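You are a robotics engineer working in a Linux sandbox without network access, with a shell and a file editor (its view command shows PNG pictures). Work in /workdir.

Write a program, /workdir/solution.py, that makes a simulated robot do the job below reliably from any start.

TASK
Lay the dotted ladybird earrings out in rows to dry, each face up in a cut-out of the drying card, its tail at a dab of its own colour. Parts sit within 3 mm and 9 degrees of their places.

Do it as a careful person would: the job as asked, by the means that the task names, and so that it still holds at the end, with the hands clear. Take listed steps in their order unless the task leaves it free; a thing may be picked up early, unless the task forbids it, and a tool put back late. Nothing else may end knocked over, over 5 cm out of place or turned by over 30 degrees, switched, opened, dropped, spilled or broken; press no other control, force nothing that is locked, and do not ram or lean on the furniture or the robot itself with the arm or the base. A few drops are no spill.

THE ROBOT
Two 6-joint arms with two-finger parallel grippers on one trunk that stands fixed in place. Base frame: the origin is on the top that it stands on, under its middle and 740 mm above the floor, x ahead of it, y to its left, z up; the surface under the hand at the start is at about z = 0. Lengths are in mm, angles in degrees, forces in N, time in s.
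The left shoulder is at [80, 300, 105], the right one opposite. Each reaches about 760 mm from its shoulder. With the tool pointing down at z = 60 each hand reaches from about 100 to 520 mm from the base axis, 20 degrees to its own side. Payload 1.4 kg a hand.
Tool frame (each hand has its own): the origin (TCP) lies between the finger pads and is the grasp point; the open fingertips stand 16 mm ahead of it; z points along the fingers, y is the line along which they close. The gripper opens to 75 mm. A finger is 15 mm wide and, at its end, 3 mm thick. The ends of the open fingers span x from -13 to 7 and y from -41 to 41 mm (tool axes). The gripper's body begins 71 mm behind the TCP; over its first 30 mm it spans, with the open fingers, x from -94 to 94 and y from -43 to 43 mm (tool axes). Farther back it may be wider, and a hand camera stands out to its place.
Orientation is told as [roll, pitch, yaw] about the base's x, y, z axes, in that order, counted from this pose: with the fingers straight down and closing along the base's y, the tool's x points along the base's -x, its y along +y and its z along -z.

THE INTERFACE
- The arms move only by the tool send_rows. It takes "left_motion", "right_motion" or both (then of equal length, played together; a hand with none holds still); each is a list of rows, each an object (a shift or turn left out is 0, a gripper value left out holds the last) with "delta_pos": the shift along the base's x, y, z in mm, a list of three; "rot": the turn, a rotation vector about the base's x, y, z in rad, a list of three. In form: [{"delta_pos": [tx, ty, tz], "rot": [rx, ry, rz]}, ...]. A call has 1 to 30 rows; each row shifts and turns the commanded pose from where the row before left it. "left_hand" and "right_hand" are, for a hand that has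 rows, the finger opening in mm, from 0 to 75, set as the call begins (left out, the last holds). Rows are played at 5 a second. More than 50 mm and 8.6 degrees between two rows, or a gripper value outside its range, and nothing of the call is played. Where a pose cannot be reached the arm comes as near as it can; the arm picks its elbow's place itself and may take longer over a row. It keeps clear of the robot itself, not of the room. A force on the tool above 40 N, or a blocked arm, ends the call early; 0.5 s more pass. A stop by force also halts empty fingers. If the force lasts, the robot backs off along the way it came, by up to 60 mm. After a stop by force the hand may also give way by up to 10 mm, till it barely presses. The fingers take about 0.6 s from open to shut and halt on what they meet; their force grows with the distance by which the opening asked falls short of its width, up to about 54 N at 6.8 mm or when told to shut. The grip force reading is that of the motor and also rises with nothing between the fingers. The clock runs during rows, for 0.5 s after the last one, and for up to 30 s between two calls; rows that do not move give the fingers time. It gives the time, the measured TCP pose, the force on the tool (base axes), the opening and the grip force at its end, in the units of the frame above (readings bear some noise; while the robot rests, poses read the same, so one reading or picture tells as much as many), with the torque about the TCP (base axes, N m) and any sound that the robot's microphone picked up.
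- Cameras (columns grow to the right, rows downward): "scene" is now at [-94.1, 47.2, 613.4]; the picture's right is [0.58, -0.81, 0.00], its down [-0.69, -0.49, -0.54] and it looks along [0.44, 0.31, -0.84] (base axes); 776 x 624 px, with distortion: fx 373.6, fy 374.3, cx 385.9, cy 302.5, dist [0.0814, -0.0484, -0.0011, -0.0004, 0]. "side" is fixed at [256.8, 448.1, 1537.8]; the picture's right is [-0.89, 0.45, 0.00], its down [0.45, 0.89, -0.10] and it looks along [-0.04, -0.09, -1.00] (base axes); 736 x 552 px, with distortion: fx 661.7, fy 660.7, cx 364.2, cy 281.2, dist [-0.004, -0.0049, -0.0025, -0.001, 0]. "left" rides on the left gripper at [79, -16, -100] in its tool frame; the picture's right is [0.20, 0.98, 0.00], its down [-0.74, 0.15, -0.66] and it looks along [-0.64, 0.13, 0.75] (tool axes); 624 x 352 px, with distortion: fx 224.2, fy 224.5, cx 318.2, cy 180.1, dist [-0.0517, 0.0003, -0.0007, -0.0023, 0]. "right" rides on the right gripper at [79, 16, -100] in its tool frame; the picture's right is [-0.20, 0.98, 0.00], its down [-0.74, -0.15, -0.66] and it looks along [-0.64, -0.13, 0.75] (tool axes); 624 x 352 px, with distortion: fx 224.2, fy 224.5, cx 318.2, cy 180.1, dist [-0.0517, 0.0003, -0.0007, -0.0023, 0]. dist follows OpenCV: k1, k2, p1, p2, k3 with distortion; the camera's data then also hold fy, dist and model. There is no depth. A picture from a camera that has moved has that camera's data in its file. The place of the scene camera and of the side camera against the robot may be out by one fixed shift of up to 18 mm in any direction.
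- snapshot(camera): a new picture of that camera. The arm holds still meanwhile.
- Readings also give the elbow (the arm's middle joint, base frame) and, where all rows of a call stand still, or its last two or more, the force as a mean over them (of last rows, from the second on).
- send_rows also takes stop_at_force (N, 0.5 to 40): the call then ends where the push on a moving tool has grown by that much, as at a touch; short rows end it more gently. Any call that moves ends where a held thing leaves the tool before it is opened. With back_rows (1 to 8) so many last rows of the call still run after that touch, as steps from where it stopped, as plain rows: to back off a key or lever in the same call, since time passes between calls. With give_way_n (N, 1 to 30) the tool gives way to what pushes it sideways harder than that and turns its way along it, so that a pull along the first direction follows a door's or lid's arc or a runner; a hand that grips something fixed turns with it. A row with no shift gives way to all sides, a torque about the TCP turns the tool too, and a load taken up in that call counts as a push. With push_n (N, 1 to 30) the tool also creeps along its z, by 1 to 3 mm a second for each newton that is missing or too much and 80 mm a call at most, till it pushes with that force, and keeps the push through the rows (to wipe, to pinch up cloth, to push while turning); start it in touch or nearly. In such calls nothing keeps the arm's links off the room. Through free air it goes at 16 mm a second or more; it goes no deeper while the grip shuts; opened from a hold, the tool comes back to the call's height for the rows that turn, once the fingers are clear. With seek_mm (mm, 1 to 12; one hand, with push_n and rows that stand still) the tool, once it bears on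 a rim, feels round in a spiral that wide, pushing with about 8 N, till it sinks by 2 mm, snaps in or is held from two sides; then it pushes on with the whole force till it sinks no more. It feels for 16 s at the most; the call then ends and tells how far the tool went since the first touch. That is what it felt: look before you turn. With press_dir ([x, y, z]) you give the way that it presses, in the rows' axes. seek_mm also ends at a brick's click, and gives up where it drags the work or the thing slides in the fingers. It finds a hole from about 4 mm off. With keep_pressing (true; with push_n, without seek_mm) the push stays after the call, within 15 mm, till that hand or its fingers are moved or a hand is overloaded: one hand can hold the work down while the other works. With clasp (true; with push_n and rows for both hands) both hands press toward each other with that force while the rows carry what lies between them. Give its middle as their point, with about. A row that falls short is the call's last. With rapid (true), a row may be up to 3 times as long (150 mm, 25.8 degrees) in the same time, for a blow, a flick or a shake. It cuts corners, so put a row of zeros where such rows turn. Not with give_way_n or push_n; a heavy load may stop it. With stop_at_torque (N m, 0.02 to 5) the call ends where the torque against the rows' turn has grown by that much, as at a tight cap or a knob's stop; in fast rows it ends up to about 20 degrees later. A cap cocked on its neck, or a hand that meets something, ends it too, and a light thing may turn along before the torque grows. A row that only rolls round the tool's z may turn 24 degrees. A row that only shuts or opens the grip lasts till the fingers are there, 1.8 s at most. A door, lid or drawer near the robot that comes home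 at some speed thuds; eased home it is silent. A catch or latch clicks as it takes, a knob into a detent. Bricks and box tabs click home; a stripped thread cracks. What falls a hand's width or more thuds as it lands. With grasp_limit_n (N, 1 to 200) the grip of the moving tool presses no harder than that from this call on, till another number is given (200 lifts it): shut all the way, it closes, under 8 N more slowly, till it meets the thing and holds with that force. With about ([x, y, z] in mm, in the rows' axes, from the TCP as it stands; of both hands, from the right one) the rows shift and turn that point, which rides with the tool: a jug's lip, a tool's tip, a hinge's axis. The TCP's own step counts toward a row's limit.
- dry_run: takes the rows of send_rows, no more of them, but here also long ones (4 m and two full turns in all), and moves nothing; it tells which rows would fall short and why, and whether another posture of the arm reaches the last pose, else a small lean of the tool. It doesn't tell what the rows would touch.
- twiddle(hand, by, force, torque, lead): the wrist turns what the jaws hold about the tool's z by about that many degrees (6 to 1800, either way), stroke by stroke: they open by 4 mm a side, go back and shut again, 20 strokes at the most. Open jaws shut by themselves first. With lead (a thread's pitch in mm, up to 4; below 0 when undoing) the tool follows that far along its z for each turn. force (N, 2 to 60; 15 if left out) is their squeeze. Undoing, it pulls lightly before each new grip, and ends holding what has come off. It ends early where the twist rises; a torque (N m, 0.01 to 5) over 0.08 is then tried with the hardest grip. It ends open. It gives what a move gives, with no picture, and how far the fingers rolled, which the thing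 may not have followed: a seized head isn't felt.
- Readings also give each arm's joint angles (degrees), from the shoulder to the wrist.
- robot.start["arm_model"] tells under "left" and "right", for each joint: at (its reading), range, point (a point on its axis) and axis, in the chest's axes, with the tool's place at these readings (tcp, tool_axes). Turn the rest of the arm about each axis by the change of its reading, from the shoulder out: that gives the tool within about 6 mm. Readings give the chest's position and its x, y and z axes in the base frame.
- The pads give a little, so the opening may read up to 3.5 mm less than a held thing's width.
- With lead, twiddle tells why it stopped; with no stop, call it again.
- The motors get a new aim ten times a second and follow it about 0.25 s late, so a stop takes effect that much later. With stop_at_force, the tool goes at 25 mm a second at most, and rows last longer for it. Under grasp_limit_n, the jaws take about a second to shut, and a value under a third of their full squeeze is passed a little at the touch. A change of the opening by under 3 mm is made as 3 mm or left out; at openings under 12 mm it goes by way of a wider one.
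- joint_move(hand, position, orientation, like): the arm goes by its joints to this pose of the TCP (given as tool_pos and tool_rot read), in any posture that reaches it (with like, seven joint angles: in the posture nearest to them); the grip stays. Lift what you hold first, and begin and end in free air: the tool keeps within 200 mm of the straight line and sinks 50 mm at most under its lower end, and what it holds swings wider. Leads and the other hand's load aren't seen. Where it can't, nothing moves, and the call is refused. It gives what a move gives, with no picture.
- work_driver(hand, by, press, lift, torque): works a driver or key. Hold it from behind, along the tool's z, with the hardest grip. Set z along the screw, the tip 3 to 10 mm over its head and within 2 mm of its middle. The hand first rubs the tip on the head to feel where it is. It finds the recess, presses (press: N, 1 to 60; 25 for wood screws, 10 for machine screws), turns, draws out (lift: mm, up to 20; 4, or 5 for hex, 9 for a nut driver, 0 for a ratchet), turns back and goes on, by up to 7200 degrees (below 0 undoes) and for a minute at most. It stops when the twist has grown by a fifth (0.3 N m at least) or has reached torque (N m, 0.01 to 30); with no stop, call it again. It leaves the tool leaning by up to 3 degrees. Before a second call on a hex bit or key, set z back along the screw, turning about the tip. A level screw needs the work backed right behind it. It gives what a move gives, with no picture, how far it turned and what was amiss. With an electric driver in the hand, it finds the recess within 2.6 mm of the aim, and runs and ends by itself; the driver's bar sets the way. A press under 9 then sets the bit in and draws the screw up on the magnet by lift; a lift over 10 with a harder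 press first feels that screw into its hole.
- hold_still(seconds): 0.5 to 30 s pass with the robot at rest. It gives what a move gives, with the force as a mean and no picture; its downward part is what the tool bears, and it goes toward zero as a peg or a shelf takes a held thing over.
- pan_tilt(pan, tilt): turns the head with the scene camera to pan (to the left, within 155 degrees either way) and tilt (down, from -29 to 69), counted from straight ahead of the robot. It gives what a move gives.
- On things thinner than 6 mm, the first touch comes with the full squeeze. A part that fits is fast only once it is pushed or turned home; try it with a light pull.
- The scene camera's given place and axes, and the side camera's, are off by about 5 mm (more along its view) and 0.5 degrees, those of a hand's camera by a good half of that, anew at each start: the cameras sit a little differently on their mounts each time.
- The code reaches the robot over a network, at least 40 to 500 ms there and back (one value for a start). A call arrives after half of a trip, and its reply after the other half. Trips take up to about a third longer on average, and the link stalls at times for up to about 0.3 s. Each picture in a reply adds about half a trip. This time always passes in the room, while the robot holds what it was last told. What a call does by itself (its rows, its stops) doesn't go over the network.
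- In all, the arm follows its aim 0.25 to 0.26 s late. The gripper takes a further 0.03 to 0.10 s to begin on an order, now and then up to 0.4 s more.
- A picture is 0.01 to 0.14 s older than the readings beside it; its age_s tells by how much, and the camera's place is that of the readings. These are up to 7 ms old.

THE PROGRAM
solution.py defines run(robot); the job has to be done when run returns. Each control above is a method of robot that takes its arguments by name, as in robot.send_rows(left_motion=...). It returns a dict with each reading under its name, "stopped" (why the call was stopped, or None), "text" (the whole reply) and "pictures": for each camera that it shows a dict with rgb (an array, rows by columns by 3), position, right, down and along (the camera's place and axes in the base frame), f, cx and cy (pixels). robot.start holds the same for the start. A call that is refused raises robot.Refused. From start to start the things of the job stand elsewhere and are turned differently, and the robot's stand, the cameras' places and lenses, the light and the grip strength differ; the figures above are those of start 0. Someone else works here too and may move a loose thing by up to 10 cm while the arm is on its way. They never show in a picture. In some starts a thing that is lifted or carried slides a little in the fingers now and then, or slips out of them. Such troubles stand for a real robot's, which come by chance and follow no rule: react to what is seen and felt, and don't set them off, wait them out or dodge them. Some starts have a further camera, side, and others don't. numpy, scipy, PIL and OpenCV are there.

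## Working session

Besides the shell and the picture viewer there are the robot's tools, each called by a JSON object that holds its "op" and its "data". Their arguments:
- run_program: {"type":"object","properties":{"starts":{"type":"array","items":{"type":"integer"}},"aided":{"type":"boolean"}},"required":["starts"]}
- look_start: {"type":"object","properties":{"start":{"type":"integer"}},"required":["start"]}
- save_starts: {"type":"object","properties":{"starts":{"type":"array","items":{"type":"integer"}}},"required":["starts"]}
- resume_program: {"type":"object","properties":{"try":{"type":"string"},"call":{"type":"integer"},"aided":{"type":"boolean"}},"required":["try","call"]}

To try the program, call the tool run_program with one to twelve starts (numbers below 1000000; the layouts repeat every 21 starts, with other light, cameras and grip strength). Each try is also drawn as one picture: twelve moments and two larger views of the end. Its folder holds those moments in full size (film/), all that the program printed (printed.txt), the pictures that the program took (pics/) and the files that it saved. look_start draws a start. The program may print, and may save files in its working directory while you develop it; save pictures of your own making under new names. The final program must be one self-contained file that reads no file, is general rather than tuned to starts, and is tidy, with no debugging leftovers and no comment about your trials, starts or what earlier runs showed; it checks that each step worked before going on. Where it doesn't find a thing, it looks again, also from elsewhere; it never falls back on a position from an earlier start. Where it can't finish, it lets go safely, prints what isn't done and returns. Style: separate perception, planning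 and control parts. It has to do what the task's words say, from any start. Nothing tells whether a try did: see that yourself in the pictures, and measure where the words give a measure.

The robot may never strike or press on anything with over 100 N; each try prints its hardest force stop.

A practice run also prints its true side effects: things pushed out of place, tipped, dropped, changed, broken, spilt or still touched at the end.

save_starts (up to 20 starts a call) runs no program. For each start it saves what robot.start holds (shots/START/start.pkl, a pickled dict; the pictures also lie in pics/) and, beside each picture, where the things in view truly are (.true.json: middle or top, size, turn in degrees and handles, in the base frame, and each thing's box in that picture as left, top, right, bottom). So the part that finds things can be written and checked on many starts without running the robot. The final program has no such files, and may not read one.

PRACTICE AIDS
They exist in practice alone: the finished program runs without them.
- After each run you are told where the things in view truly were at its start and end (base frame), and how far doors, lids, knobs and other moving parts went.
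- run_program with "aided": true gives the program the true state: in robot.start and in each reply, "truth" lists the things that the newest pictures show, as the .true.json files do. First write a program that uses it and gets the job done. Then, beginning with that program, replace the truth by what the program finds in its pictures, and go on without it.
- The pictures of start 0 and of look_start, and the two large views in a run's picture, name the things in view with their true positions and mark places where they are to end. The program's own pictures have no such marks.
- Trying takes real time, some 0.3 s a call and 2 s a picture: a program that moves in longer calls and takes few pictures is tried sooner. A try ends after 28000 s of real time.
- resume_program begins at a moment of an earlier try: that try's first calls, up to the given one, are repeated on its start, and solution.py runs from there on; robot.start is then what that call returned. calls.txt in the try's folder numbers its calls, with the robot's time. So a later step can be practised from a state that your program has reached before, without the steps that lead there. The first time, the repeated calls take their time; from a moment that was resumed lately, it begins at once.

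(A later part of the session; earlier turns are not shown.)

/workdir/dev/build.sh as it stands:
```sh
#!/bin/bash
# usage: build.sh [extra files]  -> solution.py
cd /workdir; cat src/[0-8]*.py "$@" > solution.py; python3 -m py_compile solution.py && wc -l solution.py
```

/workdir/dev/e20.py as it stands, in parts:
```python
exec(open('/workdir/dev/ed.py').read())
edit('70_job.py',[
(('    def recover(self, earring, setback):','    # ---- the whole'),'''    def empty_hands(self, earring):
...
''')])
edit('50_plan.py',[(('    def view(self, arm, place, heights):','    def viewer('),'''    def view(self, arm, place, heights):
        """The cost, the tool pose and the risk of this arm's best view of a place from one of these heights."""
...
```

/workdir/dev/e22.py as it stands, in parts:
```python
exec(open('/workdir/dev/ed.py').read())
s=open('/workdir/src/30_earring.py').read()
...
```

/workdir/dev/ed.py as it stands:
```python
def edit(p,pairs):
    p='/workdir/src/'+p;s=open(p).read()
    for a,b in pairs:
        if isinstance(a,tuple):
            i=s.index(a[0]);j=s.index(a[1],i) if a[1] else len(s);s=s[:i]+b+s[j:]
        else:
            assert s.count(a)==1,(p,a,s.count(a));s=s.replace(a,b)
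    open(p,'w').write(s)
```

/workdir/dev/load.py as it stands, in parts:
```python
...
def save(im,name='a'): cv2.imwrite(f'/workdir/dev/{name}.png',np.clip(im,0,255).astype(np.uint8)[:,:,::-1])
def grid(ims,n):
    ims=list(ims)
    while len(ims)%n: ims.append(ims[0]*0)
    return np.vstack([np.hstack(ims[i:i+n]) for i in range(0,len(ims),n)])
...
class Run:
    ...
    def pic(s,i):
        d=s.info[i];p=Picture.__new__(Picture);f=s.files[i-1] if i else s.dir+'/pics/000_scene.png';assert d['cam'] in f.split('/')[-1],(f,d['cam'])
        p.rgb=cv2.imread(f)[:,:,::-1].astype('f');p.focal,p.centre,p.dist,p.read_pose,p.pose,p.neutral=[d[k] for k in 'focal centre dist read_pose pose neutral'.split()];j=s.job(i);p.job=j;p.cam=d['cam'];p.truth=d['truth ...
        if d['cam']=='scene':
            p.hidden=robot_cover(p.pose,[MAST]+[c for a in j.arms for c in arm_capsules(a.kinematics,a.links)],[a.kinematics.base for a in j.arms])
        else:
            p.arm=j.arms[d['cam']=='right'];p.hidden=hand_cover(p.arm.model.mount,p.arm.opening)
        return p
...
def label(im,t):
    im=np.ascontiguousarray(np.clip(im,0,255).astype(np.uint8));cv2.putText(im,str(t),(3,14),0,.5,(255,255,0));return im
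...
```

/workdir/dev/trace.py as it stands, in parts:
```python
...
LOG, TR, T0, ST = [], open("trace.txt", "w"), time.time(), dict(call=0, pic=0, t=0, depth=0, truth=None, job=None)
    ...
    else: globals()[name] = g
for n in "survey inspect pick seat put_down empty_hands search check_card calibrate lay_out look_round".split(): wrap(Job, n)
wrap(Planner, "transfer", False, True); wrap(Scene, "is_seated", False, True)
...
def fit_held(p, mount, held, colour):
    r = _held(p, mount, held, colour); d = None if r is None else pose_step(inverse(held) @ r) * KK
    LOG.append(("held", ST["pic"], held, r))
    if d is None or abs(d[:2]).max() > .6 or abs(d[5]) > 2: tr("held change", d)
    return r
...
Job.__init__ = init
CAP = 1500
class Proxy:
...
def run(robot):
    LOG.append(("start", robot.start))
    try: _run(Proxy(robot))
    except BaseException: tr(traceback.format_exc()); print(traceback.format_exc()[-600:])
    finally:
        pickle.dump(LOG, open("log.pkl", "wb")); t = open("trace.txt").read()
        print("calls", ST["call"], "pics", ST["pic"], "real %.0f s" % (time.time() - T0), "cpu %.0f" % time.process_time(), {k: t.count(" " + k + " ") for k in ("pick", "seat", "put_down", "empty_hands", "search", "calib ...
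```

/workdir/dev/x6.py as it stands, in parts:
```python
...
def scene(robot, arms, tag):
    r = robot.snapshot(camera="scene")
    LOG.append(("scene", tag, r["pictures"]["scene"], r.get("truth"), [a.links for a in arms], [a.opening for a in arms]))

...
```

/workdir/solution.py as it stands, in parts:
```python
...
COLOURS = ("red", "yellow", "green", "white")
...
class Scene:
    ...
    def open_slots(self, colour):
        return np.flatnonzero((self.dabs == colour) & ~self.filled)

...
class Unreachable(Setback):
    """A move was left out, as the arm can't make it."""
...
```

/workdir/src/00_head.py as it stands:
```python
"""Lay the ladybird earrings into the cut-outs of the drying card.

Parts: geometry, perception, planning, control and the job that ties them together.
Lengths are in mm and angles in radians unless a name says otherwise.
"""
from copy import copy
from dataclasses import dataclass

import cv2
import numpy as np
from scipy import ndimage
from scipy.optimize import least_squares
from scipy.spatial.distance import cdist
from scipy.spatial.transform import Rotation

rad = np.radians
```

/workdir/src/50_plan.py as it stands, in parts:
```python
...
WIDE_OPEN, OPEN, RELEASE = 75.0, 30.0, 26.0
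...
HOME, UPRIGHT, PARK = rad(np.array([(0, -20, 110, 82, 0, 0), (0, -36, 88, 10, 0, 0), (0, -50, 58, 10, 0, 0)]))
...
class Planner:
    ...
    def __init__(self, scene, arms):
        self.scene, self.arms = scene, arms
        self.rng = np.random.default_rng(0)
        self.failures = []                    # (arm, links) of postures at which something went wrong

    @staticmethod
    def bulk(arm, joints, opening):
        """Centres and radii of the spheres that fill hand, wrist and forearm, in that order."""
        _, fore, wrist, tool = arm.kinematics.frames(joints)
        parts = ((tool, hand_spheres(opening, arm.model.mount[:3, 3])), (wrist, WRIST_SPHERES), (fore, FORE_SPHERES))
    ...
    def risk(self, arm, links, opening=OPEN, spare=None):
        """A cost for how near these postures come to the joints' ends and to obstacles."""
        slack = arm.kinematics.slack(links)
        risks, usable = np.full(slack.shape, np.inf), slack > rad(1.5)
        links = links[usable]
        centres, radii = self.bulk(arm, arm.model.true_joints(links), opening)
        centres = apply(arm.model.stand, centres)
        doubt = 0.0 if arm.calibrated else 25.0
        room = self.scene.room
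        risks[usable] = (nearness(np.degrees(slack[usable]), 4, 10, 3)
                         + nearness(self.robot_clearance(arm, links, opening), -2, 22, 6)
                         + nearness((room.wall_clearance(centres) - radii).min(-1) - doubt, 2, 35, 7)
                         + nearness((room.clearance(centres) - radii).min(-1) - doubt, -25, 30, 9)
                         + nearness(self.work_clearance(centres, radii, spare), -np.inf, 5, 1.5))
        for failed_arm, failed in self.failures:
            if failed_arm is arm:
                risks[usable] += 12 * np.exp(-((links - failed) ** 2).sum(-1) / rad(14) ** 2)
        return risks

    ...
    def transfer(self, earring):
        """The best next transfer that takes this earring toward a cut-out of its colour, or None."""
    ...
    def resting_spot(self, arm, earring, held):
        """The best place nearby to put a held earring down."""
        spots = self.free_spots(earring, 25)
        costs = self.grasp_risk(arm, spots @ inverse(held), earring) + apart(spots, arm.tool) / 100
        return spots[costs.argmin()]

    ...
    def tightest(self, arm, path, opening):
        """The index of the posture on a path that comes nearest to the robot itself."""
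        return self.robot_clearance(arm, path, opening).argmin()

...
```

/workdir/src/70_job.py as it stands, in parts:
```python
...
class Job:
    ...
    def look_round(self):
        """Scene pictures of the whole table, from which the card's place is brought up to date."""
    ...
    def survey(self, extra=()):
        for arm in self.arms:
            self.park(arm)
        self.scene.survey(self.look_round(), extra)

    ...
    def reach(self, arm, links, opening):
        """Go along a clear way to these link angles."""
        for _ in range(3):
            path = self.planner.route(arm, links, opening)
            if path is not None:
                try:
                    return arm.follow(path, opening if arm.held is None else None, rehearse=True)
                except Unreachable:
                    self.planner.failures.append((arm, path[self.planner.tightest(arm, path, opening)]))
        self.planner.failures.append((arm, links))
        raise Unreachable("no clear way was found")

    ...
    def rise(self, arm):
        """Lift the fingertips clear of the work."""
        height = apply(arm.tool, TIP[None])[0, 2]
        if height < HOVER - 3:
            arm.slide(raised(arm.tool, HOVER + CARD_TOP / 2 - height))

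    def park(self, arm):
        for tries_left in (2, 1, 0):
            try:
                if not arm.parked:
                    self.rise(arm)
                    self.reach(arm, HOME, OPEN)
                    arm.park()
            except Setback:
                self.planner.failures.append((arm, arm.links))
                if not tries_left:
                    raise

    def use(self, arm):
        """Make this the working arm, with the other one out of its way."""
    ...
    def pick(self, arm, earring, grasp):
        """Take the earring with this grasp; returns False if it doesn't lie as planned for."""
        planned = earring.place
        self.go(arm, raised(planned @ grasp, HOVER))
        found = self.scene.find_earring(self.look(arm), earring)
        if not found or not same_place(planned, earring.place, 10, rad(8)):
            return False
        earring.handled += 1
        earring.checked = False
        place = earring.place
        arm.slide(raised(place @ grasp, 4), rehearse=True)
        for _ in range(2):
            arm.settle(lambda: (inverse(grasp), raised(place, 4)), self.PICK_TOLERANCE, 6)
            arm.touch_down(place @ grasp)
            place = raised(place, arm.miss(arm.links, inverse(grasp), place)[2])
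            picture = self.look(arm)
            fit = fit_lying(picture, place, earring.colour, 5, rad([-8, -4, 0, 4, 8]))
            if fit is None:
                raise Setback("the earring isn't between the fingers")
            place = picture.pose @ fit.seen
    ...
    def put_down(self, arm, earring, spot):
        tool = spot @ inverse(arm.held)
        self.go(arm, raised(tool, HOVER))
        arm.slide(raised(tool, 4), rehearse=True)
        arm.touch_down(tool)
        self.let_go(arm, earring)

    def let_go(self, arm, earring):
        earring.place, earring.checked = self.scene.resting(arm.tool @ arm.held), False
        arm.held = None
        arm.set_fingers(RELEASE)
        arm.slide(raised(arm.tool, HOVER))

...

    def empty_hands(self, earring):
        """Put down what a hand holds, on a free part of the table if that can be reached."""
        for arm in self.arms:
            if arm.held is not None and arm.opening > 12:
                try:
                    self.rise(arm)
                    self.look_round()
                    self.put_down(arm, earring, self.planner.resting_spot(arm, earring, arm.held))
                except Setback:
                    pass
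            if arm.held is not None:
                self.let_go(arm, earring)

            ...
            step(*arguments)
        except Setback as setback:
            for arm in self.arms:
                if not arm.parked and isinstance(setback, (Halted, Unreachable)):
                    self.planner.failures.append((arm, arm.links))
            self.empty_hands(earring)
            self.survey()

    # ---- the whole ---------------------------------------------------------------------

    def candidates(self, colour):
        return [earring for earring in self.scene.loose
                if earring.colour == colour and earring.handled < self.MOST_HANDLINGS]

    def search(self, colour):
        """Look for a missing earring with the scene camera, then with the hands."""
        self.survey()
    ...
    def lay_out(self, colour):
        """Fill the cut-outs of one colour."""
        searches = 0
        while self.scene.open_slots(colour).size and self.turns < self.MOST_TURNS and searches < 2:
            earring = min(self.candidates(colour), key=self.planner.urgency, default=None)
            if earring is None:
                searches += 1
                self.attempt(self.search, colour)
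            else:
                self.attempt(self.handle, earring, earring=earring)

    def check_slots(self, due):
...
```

```bash
cd /workdir; cat > dev/e23.py <<'EOF'
exec(open('/workdir/dev/ed.py').read())
edit('70_job.py',[
('''            earring.handled += 1
            raise Unreachable("no grasp was found")
        if transfer.arm.parked:
            return self.use(transfer.arm)
        if self.pick(''','''            earring.handled = self.MOST_HANDLINGS
        elif transfer.arm.parked:
            self.use(transfer.arm)
        elif self.pick('''),
(('    def empty_hands(self, earring):','    # ---- the whole'),'''    def empty_hand(self, arm, earring):
        """Put down what a hand holds, on a free part of the table if that can be reached."""
        for _ in range(3):
            if arm.held is None or arm.opening < 12:
                break
            with suppress(Setback):
                self.rise(arm)
                self.reach(arm, HOME, OPEN)
                self.look_round()
            try:
                self.put_down(arm, earring, self.planner.resting_spot(arm, earring, arm.held))
            except Setback:
                self.planner.avoid(arm, arm.links)
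        if arm.held is not None:
            self.let_go(arm, earring)

    def attempt(self, step, *arguments, earring=None):
        """Take a step; after a setback, empty the hand and look at the scene anew."""
        self.turns += 1
        try:
            step(*arguments)
        except Setback as setback:
            if earring is not None:
                earring.handled += 1
            for arm in self.arms:
                if not arm.parked:
                    self.planner.avoid(arm, arm.links, 12 if isinstance(setback, Halted) else 2)
                    self.empty_hand(arm, earring)
            self.survey()

'''),
('self.planner.failures.append((arm, path[self.planner.tightest(arm, path, opening)]))','self.planner.avoid(arm, path[self.planner.tightest(arm, path, opening)])'),
('self.planner.failures.append((arm, links))','self.planner.avoid(arm, links)'),
('''            except Setback:
                self.planner.failures.append((arm, arm.links))
                if not''','''            except Setback:
                self.planner.avoid(arm, arm.links)
                if not'''),
('''        for _ in range(3):
            for colour in range(len(COLOURS)):''','''        for _ in range(3):
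            for earring in self.scene.loose:
                earring.handled = min(earring.handled, self.MOST_HANDLINGS - 4)
            for colour in range(len(COLOURS)):'''),
('''        while self.scene.open_slots(colour).size and self.turns < self.MOST_TURNS and searches < 2:
            earring = min(self.candidates(colour), key=self.planner.urgency, default=None)
            if earring is None:
                searches += 1
                self.attempt(self.search, colour)
            else:
                self.attempt(self.handle, earring, earring=earring)
''','''        while self.scene.open_slots(colour).size and self.turns < self.MOST_TURNS:
            earring = min(self.candidates(colour), key=self.planner.urgency, default=None)
            seen = sum(each.checked and each.colour == colour for each in self.scene.loose)
            if earring is not None:
                self.attempt(self.handle, earring, earring=earring)
            elif searches < 2 and seen < self.scene.open_slots(colour).size:
                searches += 1
                self.attempt(self.search, colour)
            else:
                return
'''),
])
edit('00_head.py',[('from copy import copy','from contextlib import suppress\nfrom copy import copy')])
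edit('50_plan.py',[('''        self.failures = []                    # (arm, links) of postures at which something went wrong
''','''        self.failures = []

    def avoid(self, arm, links, cost=12):
        """Note a posture at which something went wrong."""
        self.failures.append((arm, links, cost))
'''),('for failed_arm, failed in','for failed_arm, failed, cost in'),('+= 12 * np.exp','+= cost * np.exp')])
EOF
python3 dev/e23.py; sed -i 's/empty_hands/empty_hand/g; s/CAP = 1500/CAP = 1200/' dev/trace.py; python3 - <<'EOF'
p='/workdir/dev/trace.py';s=open(p).read()
s=s.replace('print(traceback.format_exc()[-600:])','print(traceback.format_exc()[-400:] if ST["call"] <= CAP else "CAP")')
s=s.replace('''    if d is None or abs(d[:2])''','''    if d is None or abs(d[:2])''')
open(p,'w').write(s)
EOF
dev/build.sh dev/trace.py; python3 -m pyflakes solution.py 2>&1 | head
```

```text
2117 solution.py
python3.13: No module named pyflakes
```

{"op": "run_program", "data": {"starts": [2,3,4,5,8,11,13,16], "aided": true}}

```text
start 2: the program ran to its end; ended at 1282 s after 784 calls; force stops 0; side effects: none; picture: runs/018_start2/film.png
truly, at the start (base frame, mm): drying card middle [276.0, 6.0, 6.0], turned -87.0 degrees; red ladybird earring middle [281.0, -232.0, 5.0], turned -156.0 degrees; red ladybird earring middle [201.0, -222.0, 5.0], turned -40.0 degrees; yellow ladybird earring middle [314.0, 313.0, 5.0], turned -143.0 degrees; yellow ladybird earring middle [187.0, 252.0, 5.0], turned -157.0 degrees; green ladybird earring middle [91.0, -131.0, 5.0], turned -41.0 degrees; green ladybird earring middle [295.0, 420.0, 5.0], turned 77.0 degrees; white ladybird earring middle [429.0, -121.0, 5.0], turned -32.0 degrees; white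 ladybird earring middle [418.0, 248.0, 5.0], turned -78.0 degrees; green ladybird earring middle [476.0, -268.0, 5.0], turned -116.0 degrees; green ladybird earring middle [-29.0, 129.0, 5.0], turned 21.0 degrees; white ladybird earring middle [372.0, -310.0, 5.0], turned -89.0 degrees; white ladybird earring middle [338.0, 230.0, 5.0], turned 7.0 degrees; red ladybird earring middle [195.0, -295.0, 5.0], turned -110.0 degrees; red ladybird earring middle [388.0, -233.0, 5.0], turned 36.0 degrees; yellow ladybird earring middle [436.0, 31.0, 5.0], turned 144.0 degrees
truly, at the end (base frame, mm): drying card middle [276.0, 6.0, 6.0], turned -87.0 degrees; red ladybird earring middle [319.0, 99.0, 13.0], turned -86.0 degrees; red ladybird earring middle [249.0, -50.0, 13.0], turned -88.0 degrees; yellow ladybird earring middle [251.0, -85.0, 13.0], turned -87.0 degrees; yellow ladybird earring middle [322.0, 62.0, 13.0], turned -87.0 degrees; green ladybird earring middle [327.0, -45.0, 13.0], turned -87.0 degrees; green ladybird earring middle [242.0, 94.0, 13.0], turned -88.0 degrees; white ladybird earring middle [329.0, -81.0, 13.0], turned -87.0 degrees; white ladybird earring middle [245.0, 23.0, 13.0], turned -85.0 degrees; green ladybird earring middle [325.0, -9.0, 13.0], turned -87.0 degrees; green ladybird earring middle [240.0, 130.0, 13.0], turned -85.0 degrees; white ladybird earring middle [330.0, -117.0, 13.0], turned -87.0 degrees; white ladybird earring middle [243.0, 58.0, 13.0], turned -86.0 degrees; red ladybird earring middle [248.0, -13.0, 13.0], turned -87.0 degrees; red ladybird earring middle [319.0, 135.0, 13.0], turned -87.0 degrees; yellow ladybird earring middle [254.0, -121.0, 13.0], turned -87.0 degrees
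All earrings lie in their cut-outs.
calls 784 pics 245 real 900 s cpu 86 {'pick': 20, 'seat': 16, 'put_down': 2, 'empty_hand': 1, 'search': 0, 'calibrate': 2}

start 3: the program ran to its end; ended at 2271 s after 1201 calls; force stops 0; side effects: none; picture: runs/018_start3/film.png
truly, at the start (base frame, mm): drying card middle [275.0, 160.0, 6.0], turned -90.0 degrees; red ladybird earring middle [263.0, -49.0, 5.0], turned -156.0 degrees; red ladybird earring middle [114.0, -178.0, 5.0], turned 77.0 degrees; yellow ladybird earring middle [405.0, 547.0, 5.0], turned 51.0 degrees; yellow ladybird earring middle [-10.0, 353.0, 5.0], turned -24.0 degrees; green ladybird earring middle [120.0, 115.0, 5.0], turned -148.0 degrees; green ladybird earring middle [231.0, 464.0, 5.0], turned 52.0 degrees; white ladybird earring middle [420.0, -45.0, 5.0], turned -32.0 degrees; white ladybird earring middle [352.0, 437.0, 5.0], turned -2.0 degrees; green ladybird earring middle [411.0, -109.0, 5.0], turned 121.0 degrees; green ladybird earring middle [132.0, 249.0, 5.0], turned 142.0 degrees; white ladybird earring middle [325.0, -164.0, 5.0], turned -13.0 degrees; white ladybird earring middle [423.0, 294.0, 5.0], turned -58.0 degrees; red ladybird earring middle [188.0, -168.0, 5.0], turned 124.0 degrees; red ladybird earring middle [319.0, -56.0, 5.0], turned -136.0 degrees; yellow ladybird earring middle [412.0, 368.0, 5.0], turned -73.0 degrees
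truly, at the end (base frame, mm): drying card middle [275.0, 160.0, 6.0], turned -90.0 degrees; red ladybird earring middle [245.0, 142.0, 13.0], turned -90.0 degrees; red ladybird earring middle [246.0, 106.0, 13.0], turned -90.0 degrees; yellow ladybird earring middle [244.0, 34.0, 13.0], turned -90.0 degrees; yellow ladybird earring middle [-10.0, 353.0, 5.0], turned -24.0 degrees; green ladybird earring middle [244.0, 286.0, 13.0], turned -90.0 degrees; green ladybird earring middle [323.0, 142.0, 13.0], turned -90.0 degrees; white ladybird earring middle [127.0, 121.0, 5.0], turned 150.0 degrees; white ladybird earring middle [244.0, 214.0, 13.0], turned -90.0 degrees; green ladybird earring middle [322.0, 106.0, 13.0], turned -91.0 degrees; white ladybird earring middle [323.0, 34.0, 13.0], turned -90.0 degrees; white ladybird earring middle [246.0, 177.0, 13.0], turned -91.0 degrees; red ladybird earring middle [323.0, 249.0, 13.0], turned -90.0 degrees; red ladybird earring middle [324.0, 287.0, 13.0], turned -90.0 degrees; yellow ladybird earring middle [322.0, 214.0, 13.0], turned -89.0 degrees; yellow ladybird earring middle [244.0, 70.0, 13.0], turned -90.0 degrees
CAP
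calls 1201 pics 358 real 1530 s cpu 236 {'pick': 19, 'seat': 14, 'put_down': 4, 'empty_hand': 2, 'search': 2, 'calibrate': 2}

start 4: the program ran to its end; ended at 1970 s after 1201 calls; force stops 0; side effects: none; picture: runs/018_start4/film.png
truly, at the start (base frame, mm): drying card middle [242.0, 78.0, 6.0], turned 2.0 degrees; red ladybird earring middle [335.0, -57.0, 5.0], turned 175.0 degrees; red ladybird earring middle [68.0, -132.0, 5.0], turned -112.0 degrees; yellow ladybird earring middle [341.0, 392.0, 5.0], turned -149.0 degrees; green ladybird earring middle [158.0, -71.0, 5.0], turned 166.0 degrees; green ladybird earring middle [270.0, 394.0, 5.0], turned -85.0 degrees; white ladybird earring middle [442.0, 15.0, 5.0], turned -171.0 degrees; white ladybird earring middle [410.0, 456.0, 5.0], turned -76.0 degrees; green ladybird earring middle [439.0, -160.0, 5.0], turned -140.0 degrees; green ladybird earring middle [296.0, 207.0, 5.0], turned 34.0 degrees; white ladybird earring middle [257.0, -155.0, 5.0], turned 5.0 degrees; white ladybird earring middle [231.0, 205.0, 5.0], turned -60.0 degrees; red ladybird earring middle [242.0, -229.0, 5.0], turned -63.0 degrees; red ladybird earring middle [361.0, -126.0, 5.0], turned 96.0 degrees; yellow ladybird earring middle [447.0, 285.0, 5.0], turned -99.0 degrees; yellow ladybird earring middle [225.0, 277.0, 5.0], turned -29.0 degrees
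truly, at the end (base frame, mm): drying card middle [242.0, 78.0, 6.0], turned 2.0 degrees; red ladybird earring middle [151.0, 125.0, 13.0], turned 2.0 degrees; red ladybird earring middle [115.0, 124.0, 13.0], turned 1.0 degrees; yellow ladybird earring middle [223.0, 128.0, 15.0], turned 1.0 degrees; yellow ladybird earring middle [125.0, 360.0, 5.0], turned 100.0 degrees; green ladybird earring middle [258.0, 127.0, 13.0], turned 1.0 degrees; green ladybird earring middle [295.0, 127.0, 13.0], turned 0.0 degrees; white ladybird earring middle [367.0, 131.0, 13.0], turned 1.0 degrees; white ladybird earring middle [331.0, 128.0, 13.0], turned 0.0 degrees; green ladybird earring middle [152.0, 45.0, 13.0], turned 1.0 degrees; green ladybird earring middle [117.0, 46.0, 13.0], turned 0.0 degrees; white ladybird earring middle [189.0, 46.0, 13.0], turned 1.0 degrees; white ladybird earring middle [225.0, 49.0, 13.0], turned 2.0 degrees; red ladybird earring middle [297.0, 49.0, 13.0], turned 1.0 degrees; red ladybird earring middle [261.0, 50.0, 13.0], turned 1.0 degrees; yellow ladybird earring middle [333.0, 52.0, 13.0], turned 1.0 degrees
CAP
calls 1201 pics 370 real 1424 s cpu 247 {'pick': 18, 'seat': 17, 'put_down': 3, 'empty_hand': 3, 'search': 3, 'calibrate': 2}

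start 5: the program ran to its end; ended at 1119 s after 744 calls; force stops 0; side effects: none; picture: runs/018_start5/film.png
truly, at the start (base frame, mm): drying card middle [244.0, 61.0, 6.0], turned -93.0 degrees; red ladybird earring middle [240.0, -197.0, 5.0], turned -135.0 degrees; red ladybird earring middle [156.0, -241.0, 5.0], turned 43.0 degrees; yellow ladybird earring middle [359.0, 342.0, 5.0], turned -66.0 degrees; yellow ladybird earring middle [283.0, 400.0, 5.0], turned 9.0 degrees; green ladybird earring middle [82.0, -99.0, 5.0], turned 20.0 degrees; green ladybird earring middle [270.0, 330.0, 5.0], turned -56.0 degrees; white ladybird earring middle [402.0, -76.0, 5.0], turned -96.0 degrees; white ladybird earring middle [359.0, 392.0, 5.0], turned 64.0 degrees; green ladybird earring middle [382.0, -305.0, 5.0], turned -29.0 degrees; green ladybird earring middle [198.0, 320.0, 5.0], turned 56.0 degrees; white ladybird earring middle [269.0, -265.0, 5.0], turned 176.0 degrees; white ladybird earring middle [381.0, 183.0, 5.0], turned -69.0 degrees; red ladybird earring middle [204.0, -317.0, 5.0], turned -87.0 degrees; red ladybird earring middle [316.0, -157.0, 5.0], turned -133.0 degrees; yellow ladybird earring middle [340.0, 273.0, 5.0], turned -35.0 degrees
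truly, at the end (base frame, mm): drying card middle [244.0, 61.0, 6.0], turned -93.0 degrees; red ladybird earring middle [298.0, 149.0, 13.0], turned -93.0 degrees; red ladybird earring middle [212.0, 9.0, 13.0], turned -93.0 degrees; yellow ladybird earring middle [206.0, -63.0, 13.0], turned -93.0 degrees; yellow ladybird earring middle [210.0, -27.0, 13.0], turned -93.0 degrees; green ladybird earring middle [291.0, 4.0, 13.0], turned -93.0 degrees; green ladybird earring middle [219.0, 153.0, 13.0], turned -93.0 degrees; white ladybird earring middle [288.0, -31.0, 13.0], turned -93.0 degrees; white ladybird earring middle [216.0, 81.0, 13.0], turned -94.0 degrees; green ladybird earring middle [291.0, 40.0, 13.0], turned -94.0 degrees; green ladybird earring middle [221.0, 190.0, 13.0], turned -94.0 degrees; white ladybird earring middle [285.0, -67.0, 13.0], turned -93.0 degrees; white ladybird earring middle [218.0, 116.0, 13.0], turned -93.0 degrees; red ladybird earring middle [213.0, 45.0, 13.0], turned -94.0 degrees; red ladybird earring middle [300.0, 184.0, 13.0], turned -92.0 degrees; yellow ladybird earring middle [292.0, 75.0, 13.0], turned -94.0 degrees
All earrings lie in their cut-outs.
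calls 744 pics 227 real 780 s cpu 81 {'pick': 18, 'seat': 16, 'put_down': 2, 'empty_hand': 1, 'search': 0, 'calibrate': 2}

start 8: the program ran to its end; ended at 1273 s after 860 calls; force stops 0; side effects: none; picture: runs/018_start8/film.png
truly, at the start (base frame, mm): drying card middle [251.0, -1.0, 6.0], turned 172.0 degrees; red ladybird earring middle [275.0, -183.0, 5.0], turned 101.0 degrees; red ladybird earring middle [234.0, -327.0, 5.0], turned 20.0 degrees; yellow ladybird earring middle [351.0, 230.0, 5.0], turned -166.0 degrees; yellow ladybird earring middle [43.0, 172.0, 5.0], turned 176.0 degrees; green ladybird earring middle [148.0, -153.0, 5.0], turned 45.0 degrees; green ladybird earring middle [200.0, 208.0, 5.0], turned -133.0 degrees; white ladybird earring middle [428.0, -190.0, 5.0], turned -120.0 degrees; white ladybird earring middle [267.0, 350.0, 5.0], turned -132.0 degrees; green ladybird earring middle [397.0, -397.0, 5.0], turned -20.0 degrees; green ladybird earring middle [126.0, 184.0, 5.0], turned -104.0 degrees; white ladybird earring middle [319.0, -373.0, 5.0], turned 126.0 degrees; white ladybird earring middle [343.0, 166.0, 5.0], turned -9.0 degrees; red ladybird earring middle [345.0, -302.0, 5.0], turned 66.0 degrees; red ladybird earring middle [359.0, -158.0, 5.0], turned 150.0 degrees; yellow ladybird earring middle [389.0, 146.0, 5.0], turned -159.0 degrees
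truly, at the end (base frame, mm): drying card middle [251.0, -1.0, 6.0], turned 172.0 degrees; red ladybird earring middle [201.0, 35.0, 13.0], turned 172.0 degrees; red ladybird earring middle [368.0, -68.0, 13.0], turned 172.0 degrees; yellow ladybird earring middle [167.0, 42.0, 13.0], turned 172.0 degrees; yellow ladybird earring middle [298.0, -58.0, 13.0], turned 172.0 degrees; green ladybird earring middle [190.0, -42.0, 13.0], turned 172.0 degrees; green ladybird earring middle [381.0, 10.0, 13.0], turned 173.0 degrees; white ladybird earring middle [308.0, 20.0, 13.0], turned 172.0 degrees; white ladybird earring middle [119.0, -31.0, 13.0], turned 172.0 degrees; green ladybird earring middle [226.0, -47.0, 13.0], turned 173.0 degrees; green ladybird earring middle [344.0, 15.0, 13.0], turned 172.0 degrees; white ladybird earring middle [154.0, -37.0, 13.0], turned 172.0 degrees; white ladybird earring middle [274.0, 26.0, 13.0], turned 172.0 degrees; red ladybird earring middle [236.0, 31.0, 13.0], turned 171.0 degrees; red ladybird earring middle [333.0, -63.0, 13.0], turned 172.0 degrees; yellow ladybird earring middle [261.0, -52.0, 13.0], turned 171.0 degrees
All earrings lie in their cut-outs.
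calls 860 pics 268 real 914 s cpu 95 {'pick': 21, 'seat': 16, 'put_down': 4, 'empty_hand': 0, 'search': 1, 'calibrate': 2}

start 11: the program ran to its end; ended at 1058 s after 741 calls; force stops 0; side effects: none; picture: runs/018_start11/film.png
truly, at the start (base frame, mm): drying card middle [275.0, 160.0, 6.0], turned -90.0 degrees; red ladybird earring middle [276.0, -53.0, 5.0], turned -146.0 degrees; red ladybird earring middle [30.0, -146.0, 5.0], turned -134.0 degrees; yellow ladybird earring middle [221.0, 418.0, 5.0], turned -175.0 degrees; yellow ladybird earring middle [164.0, 393.0, 5.0], turned 162.0 degrees; green ladybird earring middle [93.0, -31.0, 5.0], turned -126.0 degrees; green ladybird earring middle [180.0, 510.0, 5.0], turned 73.0 degrees; white ladybird earring middle [458.0, -64.0, 5.0], turned 74.0 degrees; white ladybird earring middle [373.0, 487.0, 5.0], turned 76.0 degrees; green ladybird earring middle [442.0, -185.0, 5.0], turned -66.0 degrees; green ladybird earring middle [127.0, 239.0, 5.0], turned 146.0 degrees; white ladybird earring middle [263.0, -178.0, 5.0], turned 98.0 degrees; white ladybird earring middle [321.0, 367.0, 5.0], turned 103.0 degrees; red ladybird earring middle [355.0, -149.0, 5.0], turned -44.0 degrees; red ladybird earring middle [359.0, -66.0, 5.0], turned -134.0 degrees; yellow ladybird earring middle [437.0, 259.0, 5.0], turned 122.0 degrees
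truly, at the end (base frame, mm): drying card middle [275.0, 160.0, 6.0], turned -90.0 degrees; red ladybird earring middle [245.0, 142.0, 13.0], turned -90.0 degrees; red ladybird earring middle [324.0, 287.0, 13.0], turned -89.0 degrees; yellow ladybird earring middle [245.0, 70.0, 13.0], turned -91.0 degrees; yellow ladybird earring middle [323.0, 178.0, 13.0], turned -90.0 degrees; green ladybird earring middle [246.0, 287.0, 13.0], turned -90.0 degrees; green ladybird earring middle [323.0, 143.0, 13.0], turned -89.0 degrees; white ladybird earring middle [323.0, 70.0, 13.0], turned -91.0 degrees; white ladybird earring middle [244.0, 215.0, 13.0], turned -90.0 degrees; green ladybird earring middle [323.0, 106.0, 13.0], turned -92.0 degrees; green ladybird earring middle [245.0, 250.0, 13.0], turned -90.0 degrees; white ladybird earring middle [324.0, 34.0, 13.0], turned -89.0 degrees; white ladybird earring middle [246.0, 179.0, 13.0], turned -91.0 degrees; red ladybird earring middle [323.0, 250.0, 13.0], turned -90.0 degrees; red ladybird earring middle [245.0, 106.0, 13.0], turned -90.0 degrees; yellow ladybird earring middle [246.0, 34.0, 13.0], turned -90.0 degrees
All earrings lie in their cut-outs.
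calls 741 pics 221 real 744 s cpu 78 {'pick': 20, 'seat': 16, 'put_down': 4, 'empty_hand': 0, 'search': 1, 'calibrate': 2}

start 13: the program ran to its end; ended at 1051 s after 737 calls; force stops 0; side effects: none; picture: runs/018_start13/film.png
truly, at the start (base frame, mm): drying card middle [247.0, 361.0, 6.0], turned -89.0 degrees; red ladybird earring middle [157.0, 130.0, 5.0], turned -138.0 degrees; red ladybird earring middle [242.0, 89.0, 5.0], turned 56.0 degrees; yellow ladybird earring middle [339.0, 678.0, 5.0], turned -135.0 degrees; yellow ladybird earring middle [111.0, 607.0, 5.0], turned 133.0 degrees; green ladybird earring middle [88.0, 86.0, 5.0], turned 86.0 degrees; green ladybird earring middle [241.0, 627.0, 5.0], turned -100.0 degrees; white ladybird earring middle [324.0, 114.0, 5.0], turned 1.0 degrees; white ladybird earring middle [439.0, 630.0, 5.0], turned -52.0 degrees; green ladybird earring middle [475.0, 45.0, 5.0], turned -163.0 degrees; green ladybird earring middle [189.0, 577.0, 5.0], turned -172.0 degrees; white ladybird earring middle [399.0, 38.0, 5.0], turned -106.0 degrees; white ladybird earring middle [369.0, 569.0, 5.0], turned -63.0 degrees; red ladybird earring middle [278.0, 11.0, 5.0], turned 76.0 degrees; red ladybird earring middle [406.0, 196.0, 5.0], turned 73.0 degrees; yellow ladybird earring middle [396.0, 408.0, 5.0], turned -101.0 degrees
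truly, at the end (base frame, mm): drying card middle [247.0, 361.0, 6.0], turned -89.0 degrees; red ladybird earring middle [293.0, 452.0, 13.0], turned -89.0 degrees; red ladybird earring middle [292.0, 488.0, 13.0], turned -89.0 degrees; yellow ladybird earring middle [220.0, 270.0, 13.0], turned -88.0 degrees; yellow ladybird earring middle [220.0, 234.0, 13.0], turned -90.0 degrees; green ladybird earring middle [215.0, 450.0, 13.0], turned -88.0 degrees; green ladybird earring middle [296.0, 307.0, 13.0], turned -89.0 degrees; white ladybird earring middle [216.0, 378.0, 13.0], turned -89.0 degrees; white ladybird earring middle [297.0, 272.0, 13.0], turned -88.0 degrees; green ladybird earring middle [296.0, 344.0, 13.0], turned -89.0 degrees; green ladybird earring middle [216.0, 486.0, 13.0], turned -89.0 degrees; white ladybird earring middle [298.0, 236.0, 13.0], turned -88.0 degrees; white ladybird earring middle [216.0, 414.0, 13.0], turned -89.0 degrees; red ladybird earring middle [218.0, 342.0, 13.0], turned -89.0 degrees; red ladybird earring middle [218.0, 305.0, 13.0], turned -89.0 degrees; yellow ladybird earring middle [295.0, 379.0, 13.0], turned -89.0 degrees
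All earrings lie in their cut-outs.
calls 737 pics 212 real 756 s cpu 64 {'pick': 23, 'seat': 18, 'put_down': 5, 'empty_hand': 2, 'search': 0, 'calibrate': 1}

start 16: the program ran to its end; ended at 1189 s after 758 calls; force stops 0; side effects: none; picture: runs/018_start16/film.png
truly, at the start (base frame, mm): drying card middle [297.0, -28.0, 6.0], turned -91.0 degrees; red ladybird earring middle [155.0, -121.0, 5.0], turned -93.0 degrees; red ladybird earring middle [226.0, -305.0, 5.0], turned -148.0 degrees; yellow ladybird earring middle [342.0, 305.0, 5.0], turned 108.0 degrees; yellow ladybird earring middle [218.0, 232.0, 5.0], turned 24.0 degrees; green ladybird earring middle [86.0, -141.0, 5.0], turned 47.0 degrees; green ladybird earring middle [342.0, 251.0, 5.0], turned -76.0 degrees; white ladybird earring middle [442.0, -202.0, 5.0], turned 127.0 degrees; white ladybird earring middle [480.0, 316.0, 5.0], turned -41.0 degrees; green ladybird earring middle [377.0, -317.0, 5.0], turned -148.0 degrees; green ladybird earring middle [134.0, 6.0, 5.0], turned -93.0 degrees; white ladybird earring middle [496.0, -303.0, 5.0], turned 94.0 degrees; white ladybird earring middle [367.0, 167.0, 5.0], turned -46.0 degrees; red ladybird earring middle [215.0, -361.0, 5.0], turned -67.0 degrees; red ladybird earring middle [373.0, -241.0, 5.0], turned -103.0 degrees; yellow ladybird earring middle [432.0, 160.0, 5.0], turned -151.0 degrees
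truly, at the end (base frame, mm): drying card middle [297.0, -28.0, 6.0], turned -91.0 degrees; red ladybird earring middle [347.0, 61.0, 13.0], turned -91.0 degrees; red ladybird earring middle [267.0, -46.0, 13.0], turned -91.0 degrees; yellow ladybird earring middle [346.0, -11.0, 13.0], turned -91.0 degrees; yellow ladybird earring middle [266.0, -118.0, 13.0], turned -91.0 degrees; green ladybird earring middle [344.0, -83.0, 13.0], turned -91.0 degrees; green ladybird earring middle [269.0, 98.0, 13.0], turned -91.0 degrees; white ladybird earring middle [267.0, -11.0, 13.0], turned -92.0 degrees; white ladybird earring middle [341.0, -156.0, 13.0], turned -91.0 degrees; green ladybird earring middle [345.0, -48.0, 13.0], turned -91.0 degrees; green ladybird earring middle [269.0, 63.0, 13.0], turned -92.0 degrees; white ladybird earring middle [268.0, 26.0, 13.0], turned -91.0 degrees; white ladybird earring middle [343.0, -120.0, 13.0], turned -92.0 degrees; red ladybird earring middle [265.0, -81.0, 13.0], turned -91.0 degrees; red ladybird earring middle [348.0, 97.0, 13.0], turned -91.0 degrees; yellow ladybird earring middle [346.0, 24.0, 13.0], turned -92.0 degrees
All earrings lie in their cut-outs.
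calls 758 pics 239 real 827 s cpu 73 {'pick': 19, 'seat': 16, 'put_down': 3, 'empty_hand': 0, 'search': 0, 'calibrate': 2}
```

```bash
cd /workdir; cat > dev/t.sh <<'EOF'
#!/bin/bash
# t.sh RUN [width]: condensed trace
cut -c1-${2:-200} /workdir/runs/$1/trace.txt | grep -v "settle\|find_earring -> True\|survey\|is_seated -> True\|held change" | awk '/ card \(/{s=substr($0,index($0,"card"),12);if(s==l)next;l=s} /look_round$/{next} {sub(/^ *[0-9]+ /,"");sub(/ *[0-9]+s /," ");print}' | grep -v " seat \(left\|right\)\|pick \(left\|right\)"
EOF
chmod +x dev/t.sh; dev/t.sh 018_start3 | grep -v "^  \|inspect.*h0$"| head -60;  dev/t.sh 018_start4 | grep -v "^  \|inspect.*h0$" | head -70
```

```text
p  3   card (280 150 10 -0°) dabs rryyggwwggwwrryy walls [  inf 612.5] loose 21 g255,-292 g255,-370 g145,248 g120,115 w358,415 g428,-112 g248,448 r318,-58 r288,-332 w420,278 y330,352 w328,
p  3  calibrate left
p 14   cal [1.69 1.59 0.73 0.53 1.8  0.84 0.72 1.43 0.72 0.86 0.76] [-0.26  0.68  0.22 -0.37 -0.41  0.09 -0.6   0.85 -0.06  0.09  0.03 -0.13  0.27 -0.47 -0.42  0.37  0.08  0.43 -0.78 -0.33
p 17  lay_out 0
p 18   transfer -> T[left g(0,0,0) cost 1.2 slot 12 spot False] 0.1s
p 25   transfer -> T[left g(0,0,-10) cost 2.5 slot 0 spot False] 0.0s
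p 33   transfer -> T[left g(0,13,-10) cost 5.3 slot 1 spot False] 0.0s
p 42   transfer -> T[left g(180,26,10) cost 10.3 slot 13 spot False] 0.0s
p 49  lay_out 1
p 49    ! inspect Unreachable('there is no safe view of that place')
p 49   empty_hand left yellow(-8 332 0 0°) h1
p 52    card (280 148 10 -0°) dabs rryyggwwggwwrryy walls [ inf 615.] loose 19 g255,-292 g255,-370 g145,248 g120,115 w358,415 g428,-112 g248,448 r288,-332 w420,278 y330,352 w328,-185 y408,
p 52   inspect yellow(-8 332 0 0°) h1
p 52    ! inspect Unreachable('there is no safe view of that place')
p 55   inspect yellow(-8 332 0 0°) h2
p 55    ! inspect Unreachable('there is no safe view of that place')
p 58   inspect yellow(-8 332 0 0°) h3
p 58    ! inspect Unreachable('there is no safe view of that place')
p 62   transfer -> T[left g(0,0,0) cost 0.5 slot 14 spot False] 0.1s
p 72   transfer -> T[left g(0,13,-10) cost 6.0 slot 2 spot False] 0.0s
p 80   transfer -> T[left g(0,-26,-29) cost 15.6 slot None spot (260 380 0 72°)] 0.4s
p 84   put_down left yellow(421 529 0 141°) h1 (260 380 0 72°)
p 84   inspect yellow(260 381 0 72°) h1
p 85   transfer -> T[left g(0,0,0) cost 0.5 slot 15 spot False] 0.0s
p106    calibrate right
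p117     cal [0.66 0.83 1.32 0.38 1.57 0.79 1.19 2.6  0.77 1.45 0.51] [-0.13 -0.81 -0.32  0.76 -0.14  0.64 -0.37  0.02  0.07 -0.07 -0.12 -0.1  -0.01 -0.28 -0.91 -0.17  0.08  0.97 -0.94 -1.
p121    find_earring -> False yellow(312 -292 0 0°) h0 0.5s
p122    find_earring -> False yellow(312 -292 0 0°) h0 0.7s
p122   inspect yellow(-8 332 0 0°) h4
p122    ! inspect Unreachable('there is no safe view of that place')
p122   empty_hand right yellow(-8 332 0 0°) h5
p125   inspect yellow(-8 332 0 0°) h5
p125    ! inspect Unreachable('there is no safe view of that place')
p128   inspect yellow(-8 332 0 0°) h6
p128    ! inspect Unreachable('there is no safe view of that place')
p131   inspect yellow(-8 332 0 0°) h7
p131    ! inspect Unreachable('there is no safe view of that place')
p134   inspect yellow(-8 332 0 0°) h8
p134    ! inspect Unreachable('there is no safe view of that place')
p137   inspect yellow(-8 332 0 0°) h9
p137    ! inspect Unreachable('there is no safe view of that place')
p140   search 1
p192   search 1
p243  lay_out 2
p244    find_earring -> False green(255 -292 0 0°) h0 0.6s
p245    find_earring -> False green(255 -292 0 0°) h0 0.6s
p249   transfer -> T[left g(180,-26,29) cost 13.1 slot None spot (220 360 0 120°)] 0.4s
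p252   put_down left green(144 248 0 -128°) h1 (220 360 0 120°)
p252   inspect green(220 362 0 120°) h1
p253   transfer -> T[left g(0,0,0) cost 0.1 slot 9 spot False] 0.1s
p262   transfer -> T[left g(0,0,10) cost 0.5 slot 8 spot False] 0.1s
p274   transfer -> T[left g(0,0,-10) cost 1.3 slot 4 spot False] 0.0s
p287   transfer -> T[right g(180,0,-29) cost 17.9 slot None spot (200 -120 0 144°)] 0.4s
p290   put_down right green(428 -115 0 -150°) h1 (200 -120 0 144°)
p290   inspect green(201 -121 0 144°) h1
p291   transfer -> T[right g(0,0,-10) cost 3.0 slot 5 spot False] 0.0s
p299  lay_out 3
p300   transfer -> T[right g(0,0,-10) cost 2.3 slot 7 spot False] 0.1s
p321    find_earring -> False white(-70 65 0 0°) h0 0.9s
p324     card (281 149 10 -0°) dabs rryyggwwggwwrryy walls [ inf 615.] loose 9 g255,-370 w358,415 r288,-332 w420,278 y-8,332 w422,-65 w468,-438 w400,545 w-70,65
p  3   card (237 86 10 92°) dabs rryyggwwggwwrryy walls [ inf 535.] loose 19 g245,-455 g245,-375 g430,-145 g300,208 g255,402 g158,-52 r370,-115 r332,-38 r230,-225 r278,-418 y432,295 y218,2
p  3  calibrate left
p 14   cal [1.18 0.77 0.53 0.58 0.61 0.55 0.49 0.43 0.5  0.73 0.35] [ 0.38  0.56  0.67 -0.11  0.69 -0.07 -1.26 -0.06 -0.31  0.2  -0.48  0.22 -0.58 -0.34 -0.41  0.44 -0.05 -0.08  0.71 -0.2 
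p 17  lay_out 0
p 18   transfer -> T[left g(180,0,0) cost 1.3 slot 0 spot False] 0.1s
p 26   transfer -> T[left g(180,-26,0) cost 5.5 slot 1 spot False] 0.1s
p 35   transfer -> T[left g(180,0,-29) cost 10.2 slot 12 spot False] 0.5s
p 39    ! seat Setback('the earring has slid in the fingers')
p 39   empty_hand left red(368 -117 0 -174°) h2
p 42    put_down left red(368 -117 0 -174°) h2 (300 280 0 168°)
p 45   inspect red(299 281 0 168°) h2
p 46   transfer -> T[left g(180,0,0) cost 0.5 slot 12 spot False] 0.0s
p 58     card (238 86 10 92°) dabs rryyggwwggwwrryy walls [ inf 535.] loose 20 g245,-455 g245,-375 g430,-145 g300,208 g255,402 g158,-52 r230,-225 r278,-418 y432,295 y218,278 w398,462 y332,
p 58    calibrate right
p 69     cal [1.24 0.94 0.54 0.94 2.85 0.48 1.54 0.62 0.63] [-0.35  0.8  -0.73  1.09 -0.73  0.74 -0.49 -0.32 -0.3   0.12 -0.03 -0.14 -0.76 -0.45 -1.49  0.81 -0.09  0.62  0.24 -1.41  0.09 -
p 73   transfer -> T[right g(0,-13,0) cost 3.3 slot 13 spot False] 0.0s
p 83  lay_out 1
p 86     card (239 85 10 91°) dabs rryyggwwggwwrryy walls [ inf 535.] loose 19 g245,-455 g245,-375 g430,-145 g300,208 g255,402 g158,-52 r278,-418 y432,295 y218,278 w398,462 y332,412 y302,-
p 87   transfer -> T[left g(180,0,0) cost 0.1 slot 2 spot False] 0.1s
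p 96   transfer -> T[left g(180,0,-10) cost 1.6 slot 3 spot False] 0.1s
p105   transfer -> T[left g(0,-13,-29) cost 11.8 slot None spot (280 280 0 72°)] 0.4s
p109   put_down left yellow(429 295 0 -9°) h1 (280 280 0 72°)
p109   inspect yellow(281 280 0 72°) h1
p110   transfer -> T[left g(180,0,0) cost 0.8 slot 14 spot False] 0.0s
p122     card (238 86 10 92°) dabs rryyggwwggwwrryy walls [ inf 535.] loose 16 g245,-455 g245,-375 g430,-145 g300,208 g255,402 g158,-52 r278,-418 w398,462 y302,-372 w255,-160 w218,208 w438
p123    find_earring -> False yellow(302 -372 0 0°) h0 0.7s
p124    find_earring -> False yellow(302 -372 0 0°) h0 0.5s
p124    ! inspect Unreachable('there is no safe view of that place')
p124   empty_hand right yellow(242 -875 0 0°) h1
p127   inspect yellow(242 -875 0 0°) h1
p127    ! inspect Unreachable('there is no safe view of that place')
p130   inspect yellow(242 -875 0 0°) h2
p130    ! inspect Unreachable('there is no safe view of that place')
p133   inspect yellow(242 -875 0 0°) h3
p133    ! inspect Unreachable('there is no safe view of that place')
p136   inspect yellow(242 -875 0 0°) h4
p136    ! inspect Unreachable('there is no safe view of that place')
p139   inspect yellow(242 -875 0 0°) h5
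p139    ! inspect Unreachable('there is no safe view of that place')
p142   inspect yellow(242 -875 0 0°) h6
p142    ! inspect Unreachable('there is no safe view of that place')
p145   inspect yellow(242 -875 0 0°) h7
p145    ! inspect Unreachable('there is no safe view of that place')
p148   inspect yellow(242 -875 0 0°) h8
p148    ! inspect Unreachable('there is no safe view of that place')
p151   inspect yellow(242 -875 0 0°) h9
p151    ! inspect Unreachable('there is no safe view of that place')
p154   search 1
p202   search 1
p250  lay_out 2
p251   transfer -> T[left g(0,-13,0) cost 1.4 slot 5 spot False] 0.1s
p263   transfer -> T[left g(180,0,0) cost 0.4 slot 8 spot False] 0.1s
p274   transfer -> T[left g(0,-13,10) cost 2.8 slot 4 spot False] 0.0s
p284     card (237 86 10 92°) dabs rryyggwwggwwrryy walls [ inf 535.] loose 12 g245,-455 g245,-375 g430,-145 r278,-418 w398,462 w255,-160 w218,208 w438,35 w308,-885 r220,-925 r330,-915 y24
p285   transfer -> T[right g(0,-13,10) cost 4.1 slot 9 spot False] 0.0s
p293  lay_out 3
p294   transfer -> T[right g(0,0,0) cost 0.8 slot 10 spot False] 0.1s
p316     card (239 85 10 92°) dabs rryyggwwggwwrryy walls [ inf 535.] loose 10 g245,-455 g245,-375 r278,-418 w398,462 w218,208 w438,35 w308,-885 r220,-925 r330,-915 y242,-875
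p317   transfer -> T[left g(180,0,0) cost 0.4 slot 11 spot False] 0.1s
p325   transfer -> T[left g(0,-26,0) cost 7.6 slot 6 spot False] 0.0s
p333   transfer -> T[left g(0,-39,0) cost 17.3 slot None spot (220 240 0 -96°)] 0.6s
p336   put_down left white(436 35 0 -80°) h1 (220 240 0 -96°)
p336   inspect white(220 240 0 -96°) h1
p337   transfer -> T[left g(180,0,0) cost 0.6 slot 7 spot False] 0.0s
p345  check_card
p353  lay_out 0
p353  lay_out 1
p353   inspect yellow(242 -875 0 0°) h6
p353    ! inspect Unreachable('there is no safe view of that place')
p353   empty_hand left yellow(242 -875 0 0°) h7
```

```bash
cd /workdir; for s in 2 5 8 11 13 16; do echo == $s; grep " ! \|-> False\|REPLY\|SOUND\|search\|-> None" runs/018_start$s/trace.txt | cut -c1-170; done; grep -h "held change" runs/018*/trace.txt | wc -l
```

```text
== 2
 448 p142   729s    REPLY send_rows ('stopped in row 6 (left hand): the arm was blocked (hand on something outside); the commanded pose is now the measured one', ['left_f
 448 p142   729s    ! pick Halted('stopped in row 6 (left hand): the arm was blocked (hand on something outside); the commanded pose is now the measured one')
== 5
 319 p 96   503s    find_earring -> False yellow(318 -375 0 0°) h0 0.2s
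 322 p 97   506s    find_earring -> False yellow(318 -375 0 0°) h0 0.2s
 544 p165   828s    find_earring -> False green(262 -378 0 0°) h0 0.2s
 547 p166   834s    find_earring -> False green(262 -378 0 0°) h0 0.2s
== 8
 405 p125   613s   search 1
== 11
 330 p 99   496s    find_earring -> False yellow(308 -270 0 0°) h0 0.4s
 333 p100   501s    find_earring -> False yellow(308 -270 0 0°) h0 0.8s
 333 p100   501s   search 1
 514 p150   758s    find_earring -> False green(250 -272 0 0°) h0 0.5s
 517 p151   762s    find_earring -> False green(250 -272 0 0°) h0 0.4s
 550 p163   803s    is_seated -> False 0.1s
== 13
 146 p 40   242s    ! pick Setback("the earring isn't between the fingers")
 522 p148   758s    ! seat Setback('the earring has slid in the fingers')
== 16
42
```

```bash
cd /workdir; python3 - <<'EOF'
exec(open('/workdir/dev/load.py').read())
ims=[]
for r,l in (('018_start4',(15,16,17,38,39)),('018_start2',(141,142)),('018_start13',(39,40,147,148)),('018_start11',(163,))):
    R=Run(r)
    for i in l: ims.append(label(cv2.resize(R.pic(i).rgb,(624,400)),r+' %d'%i))
save(grid(ims,3))
EOF
grep -B8 -A3 "blocked" runs/018_start2/trace.txt | cut -c1-420 | head -14
```

```text
 436 p140   703s    is_seated -> True 0.1s
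 436 p140   703s  lay_out 2
 436 p140   703s   inspect green(-30 125 0 0°) h0
 440 p141   715s    find_earring -> True green(-32 123 0 111°)c h0 0.2s
 440 p141   715s   transfer -> T[left g(0,0,20) cost 1.8 slot 8 spot False] 0.1s
 440 p141   715s   pick left green(-32 123 0 111°)c h0 (1 0 17 180°)
 443 p142   720s    find_earring -> True green(-31 123 0 111°)c h0 0.2s
 447 p142   726s    settle 2 [-1.42 -8.32 -1.62 -1.62  0.12 -0.07] [-0.69 -1.25  0.41  0.1   0.93  0.07]
 448 p142   729s    REPLY send_rows ('stopped in row 6 (left hand): the arm was blocked (hand on something outside); the commanded pose is now the measured one', ['left_ft_force: [-0.6, 0.3, 0.3]', 'left_finger_force: 0.0', 'right_ft_force: [0.0, 0.8, 0.2]', 'right_finger_force: 0.1'])
 448 p142   729s    ! pick Halted('stopped in row 6 (left hand): the arm was blocked (hand on something outside); the commanded pose is now the measured one')
 448 p142   729s   empty_hand left green(-31 123 0 111°) h2
 448 p142   729s   survey
 454 p142   749s    look_round
```

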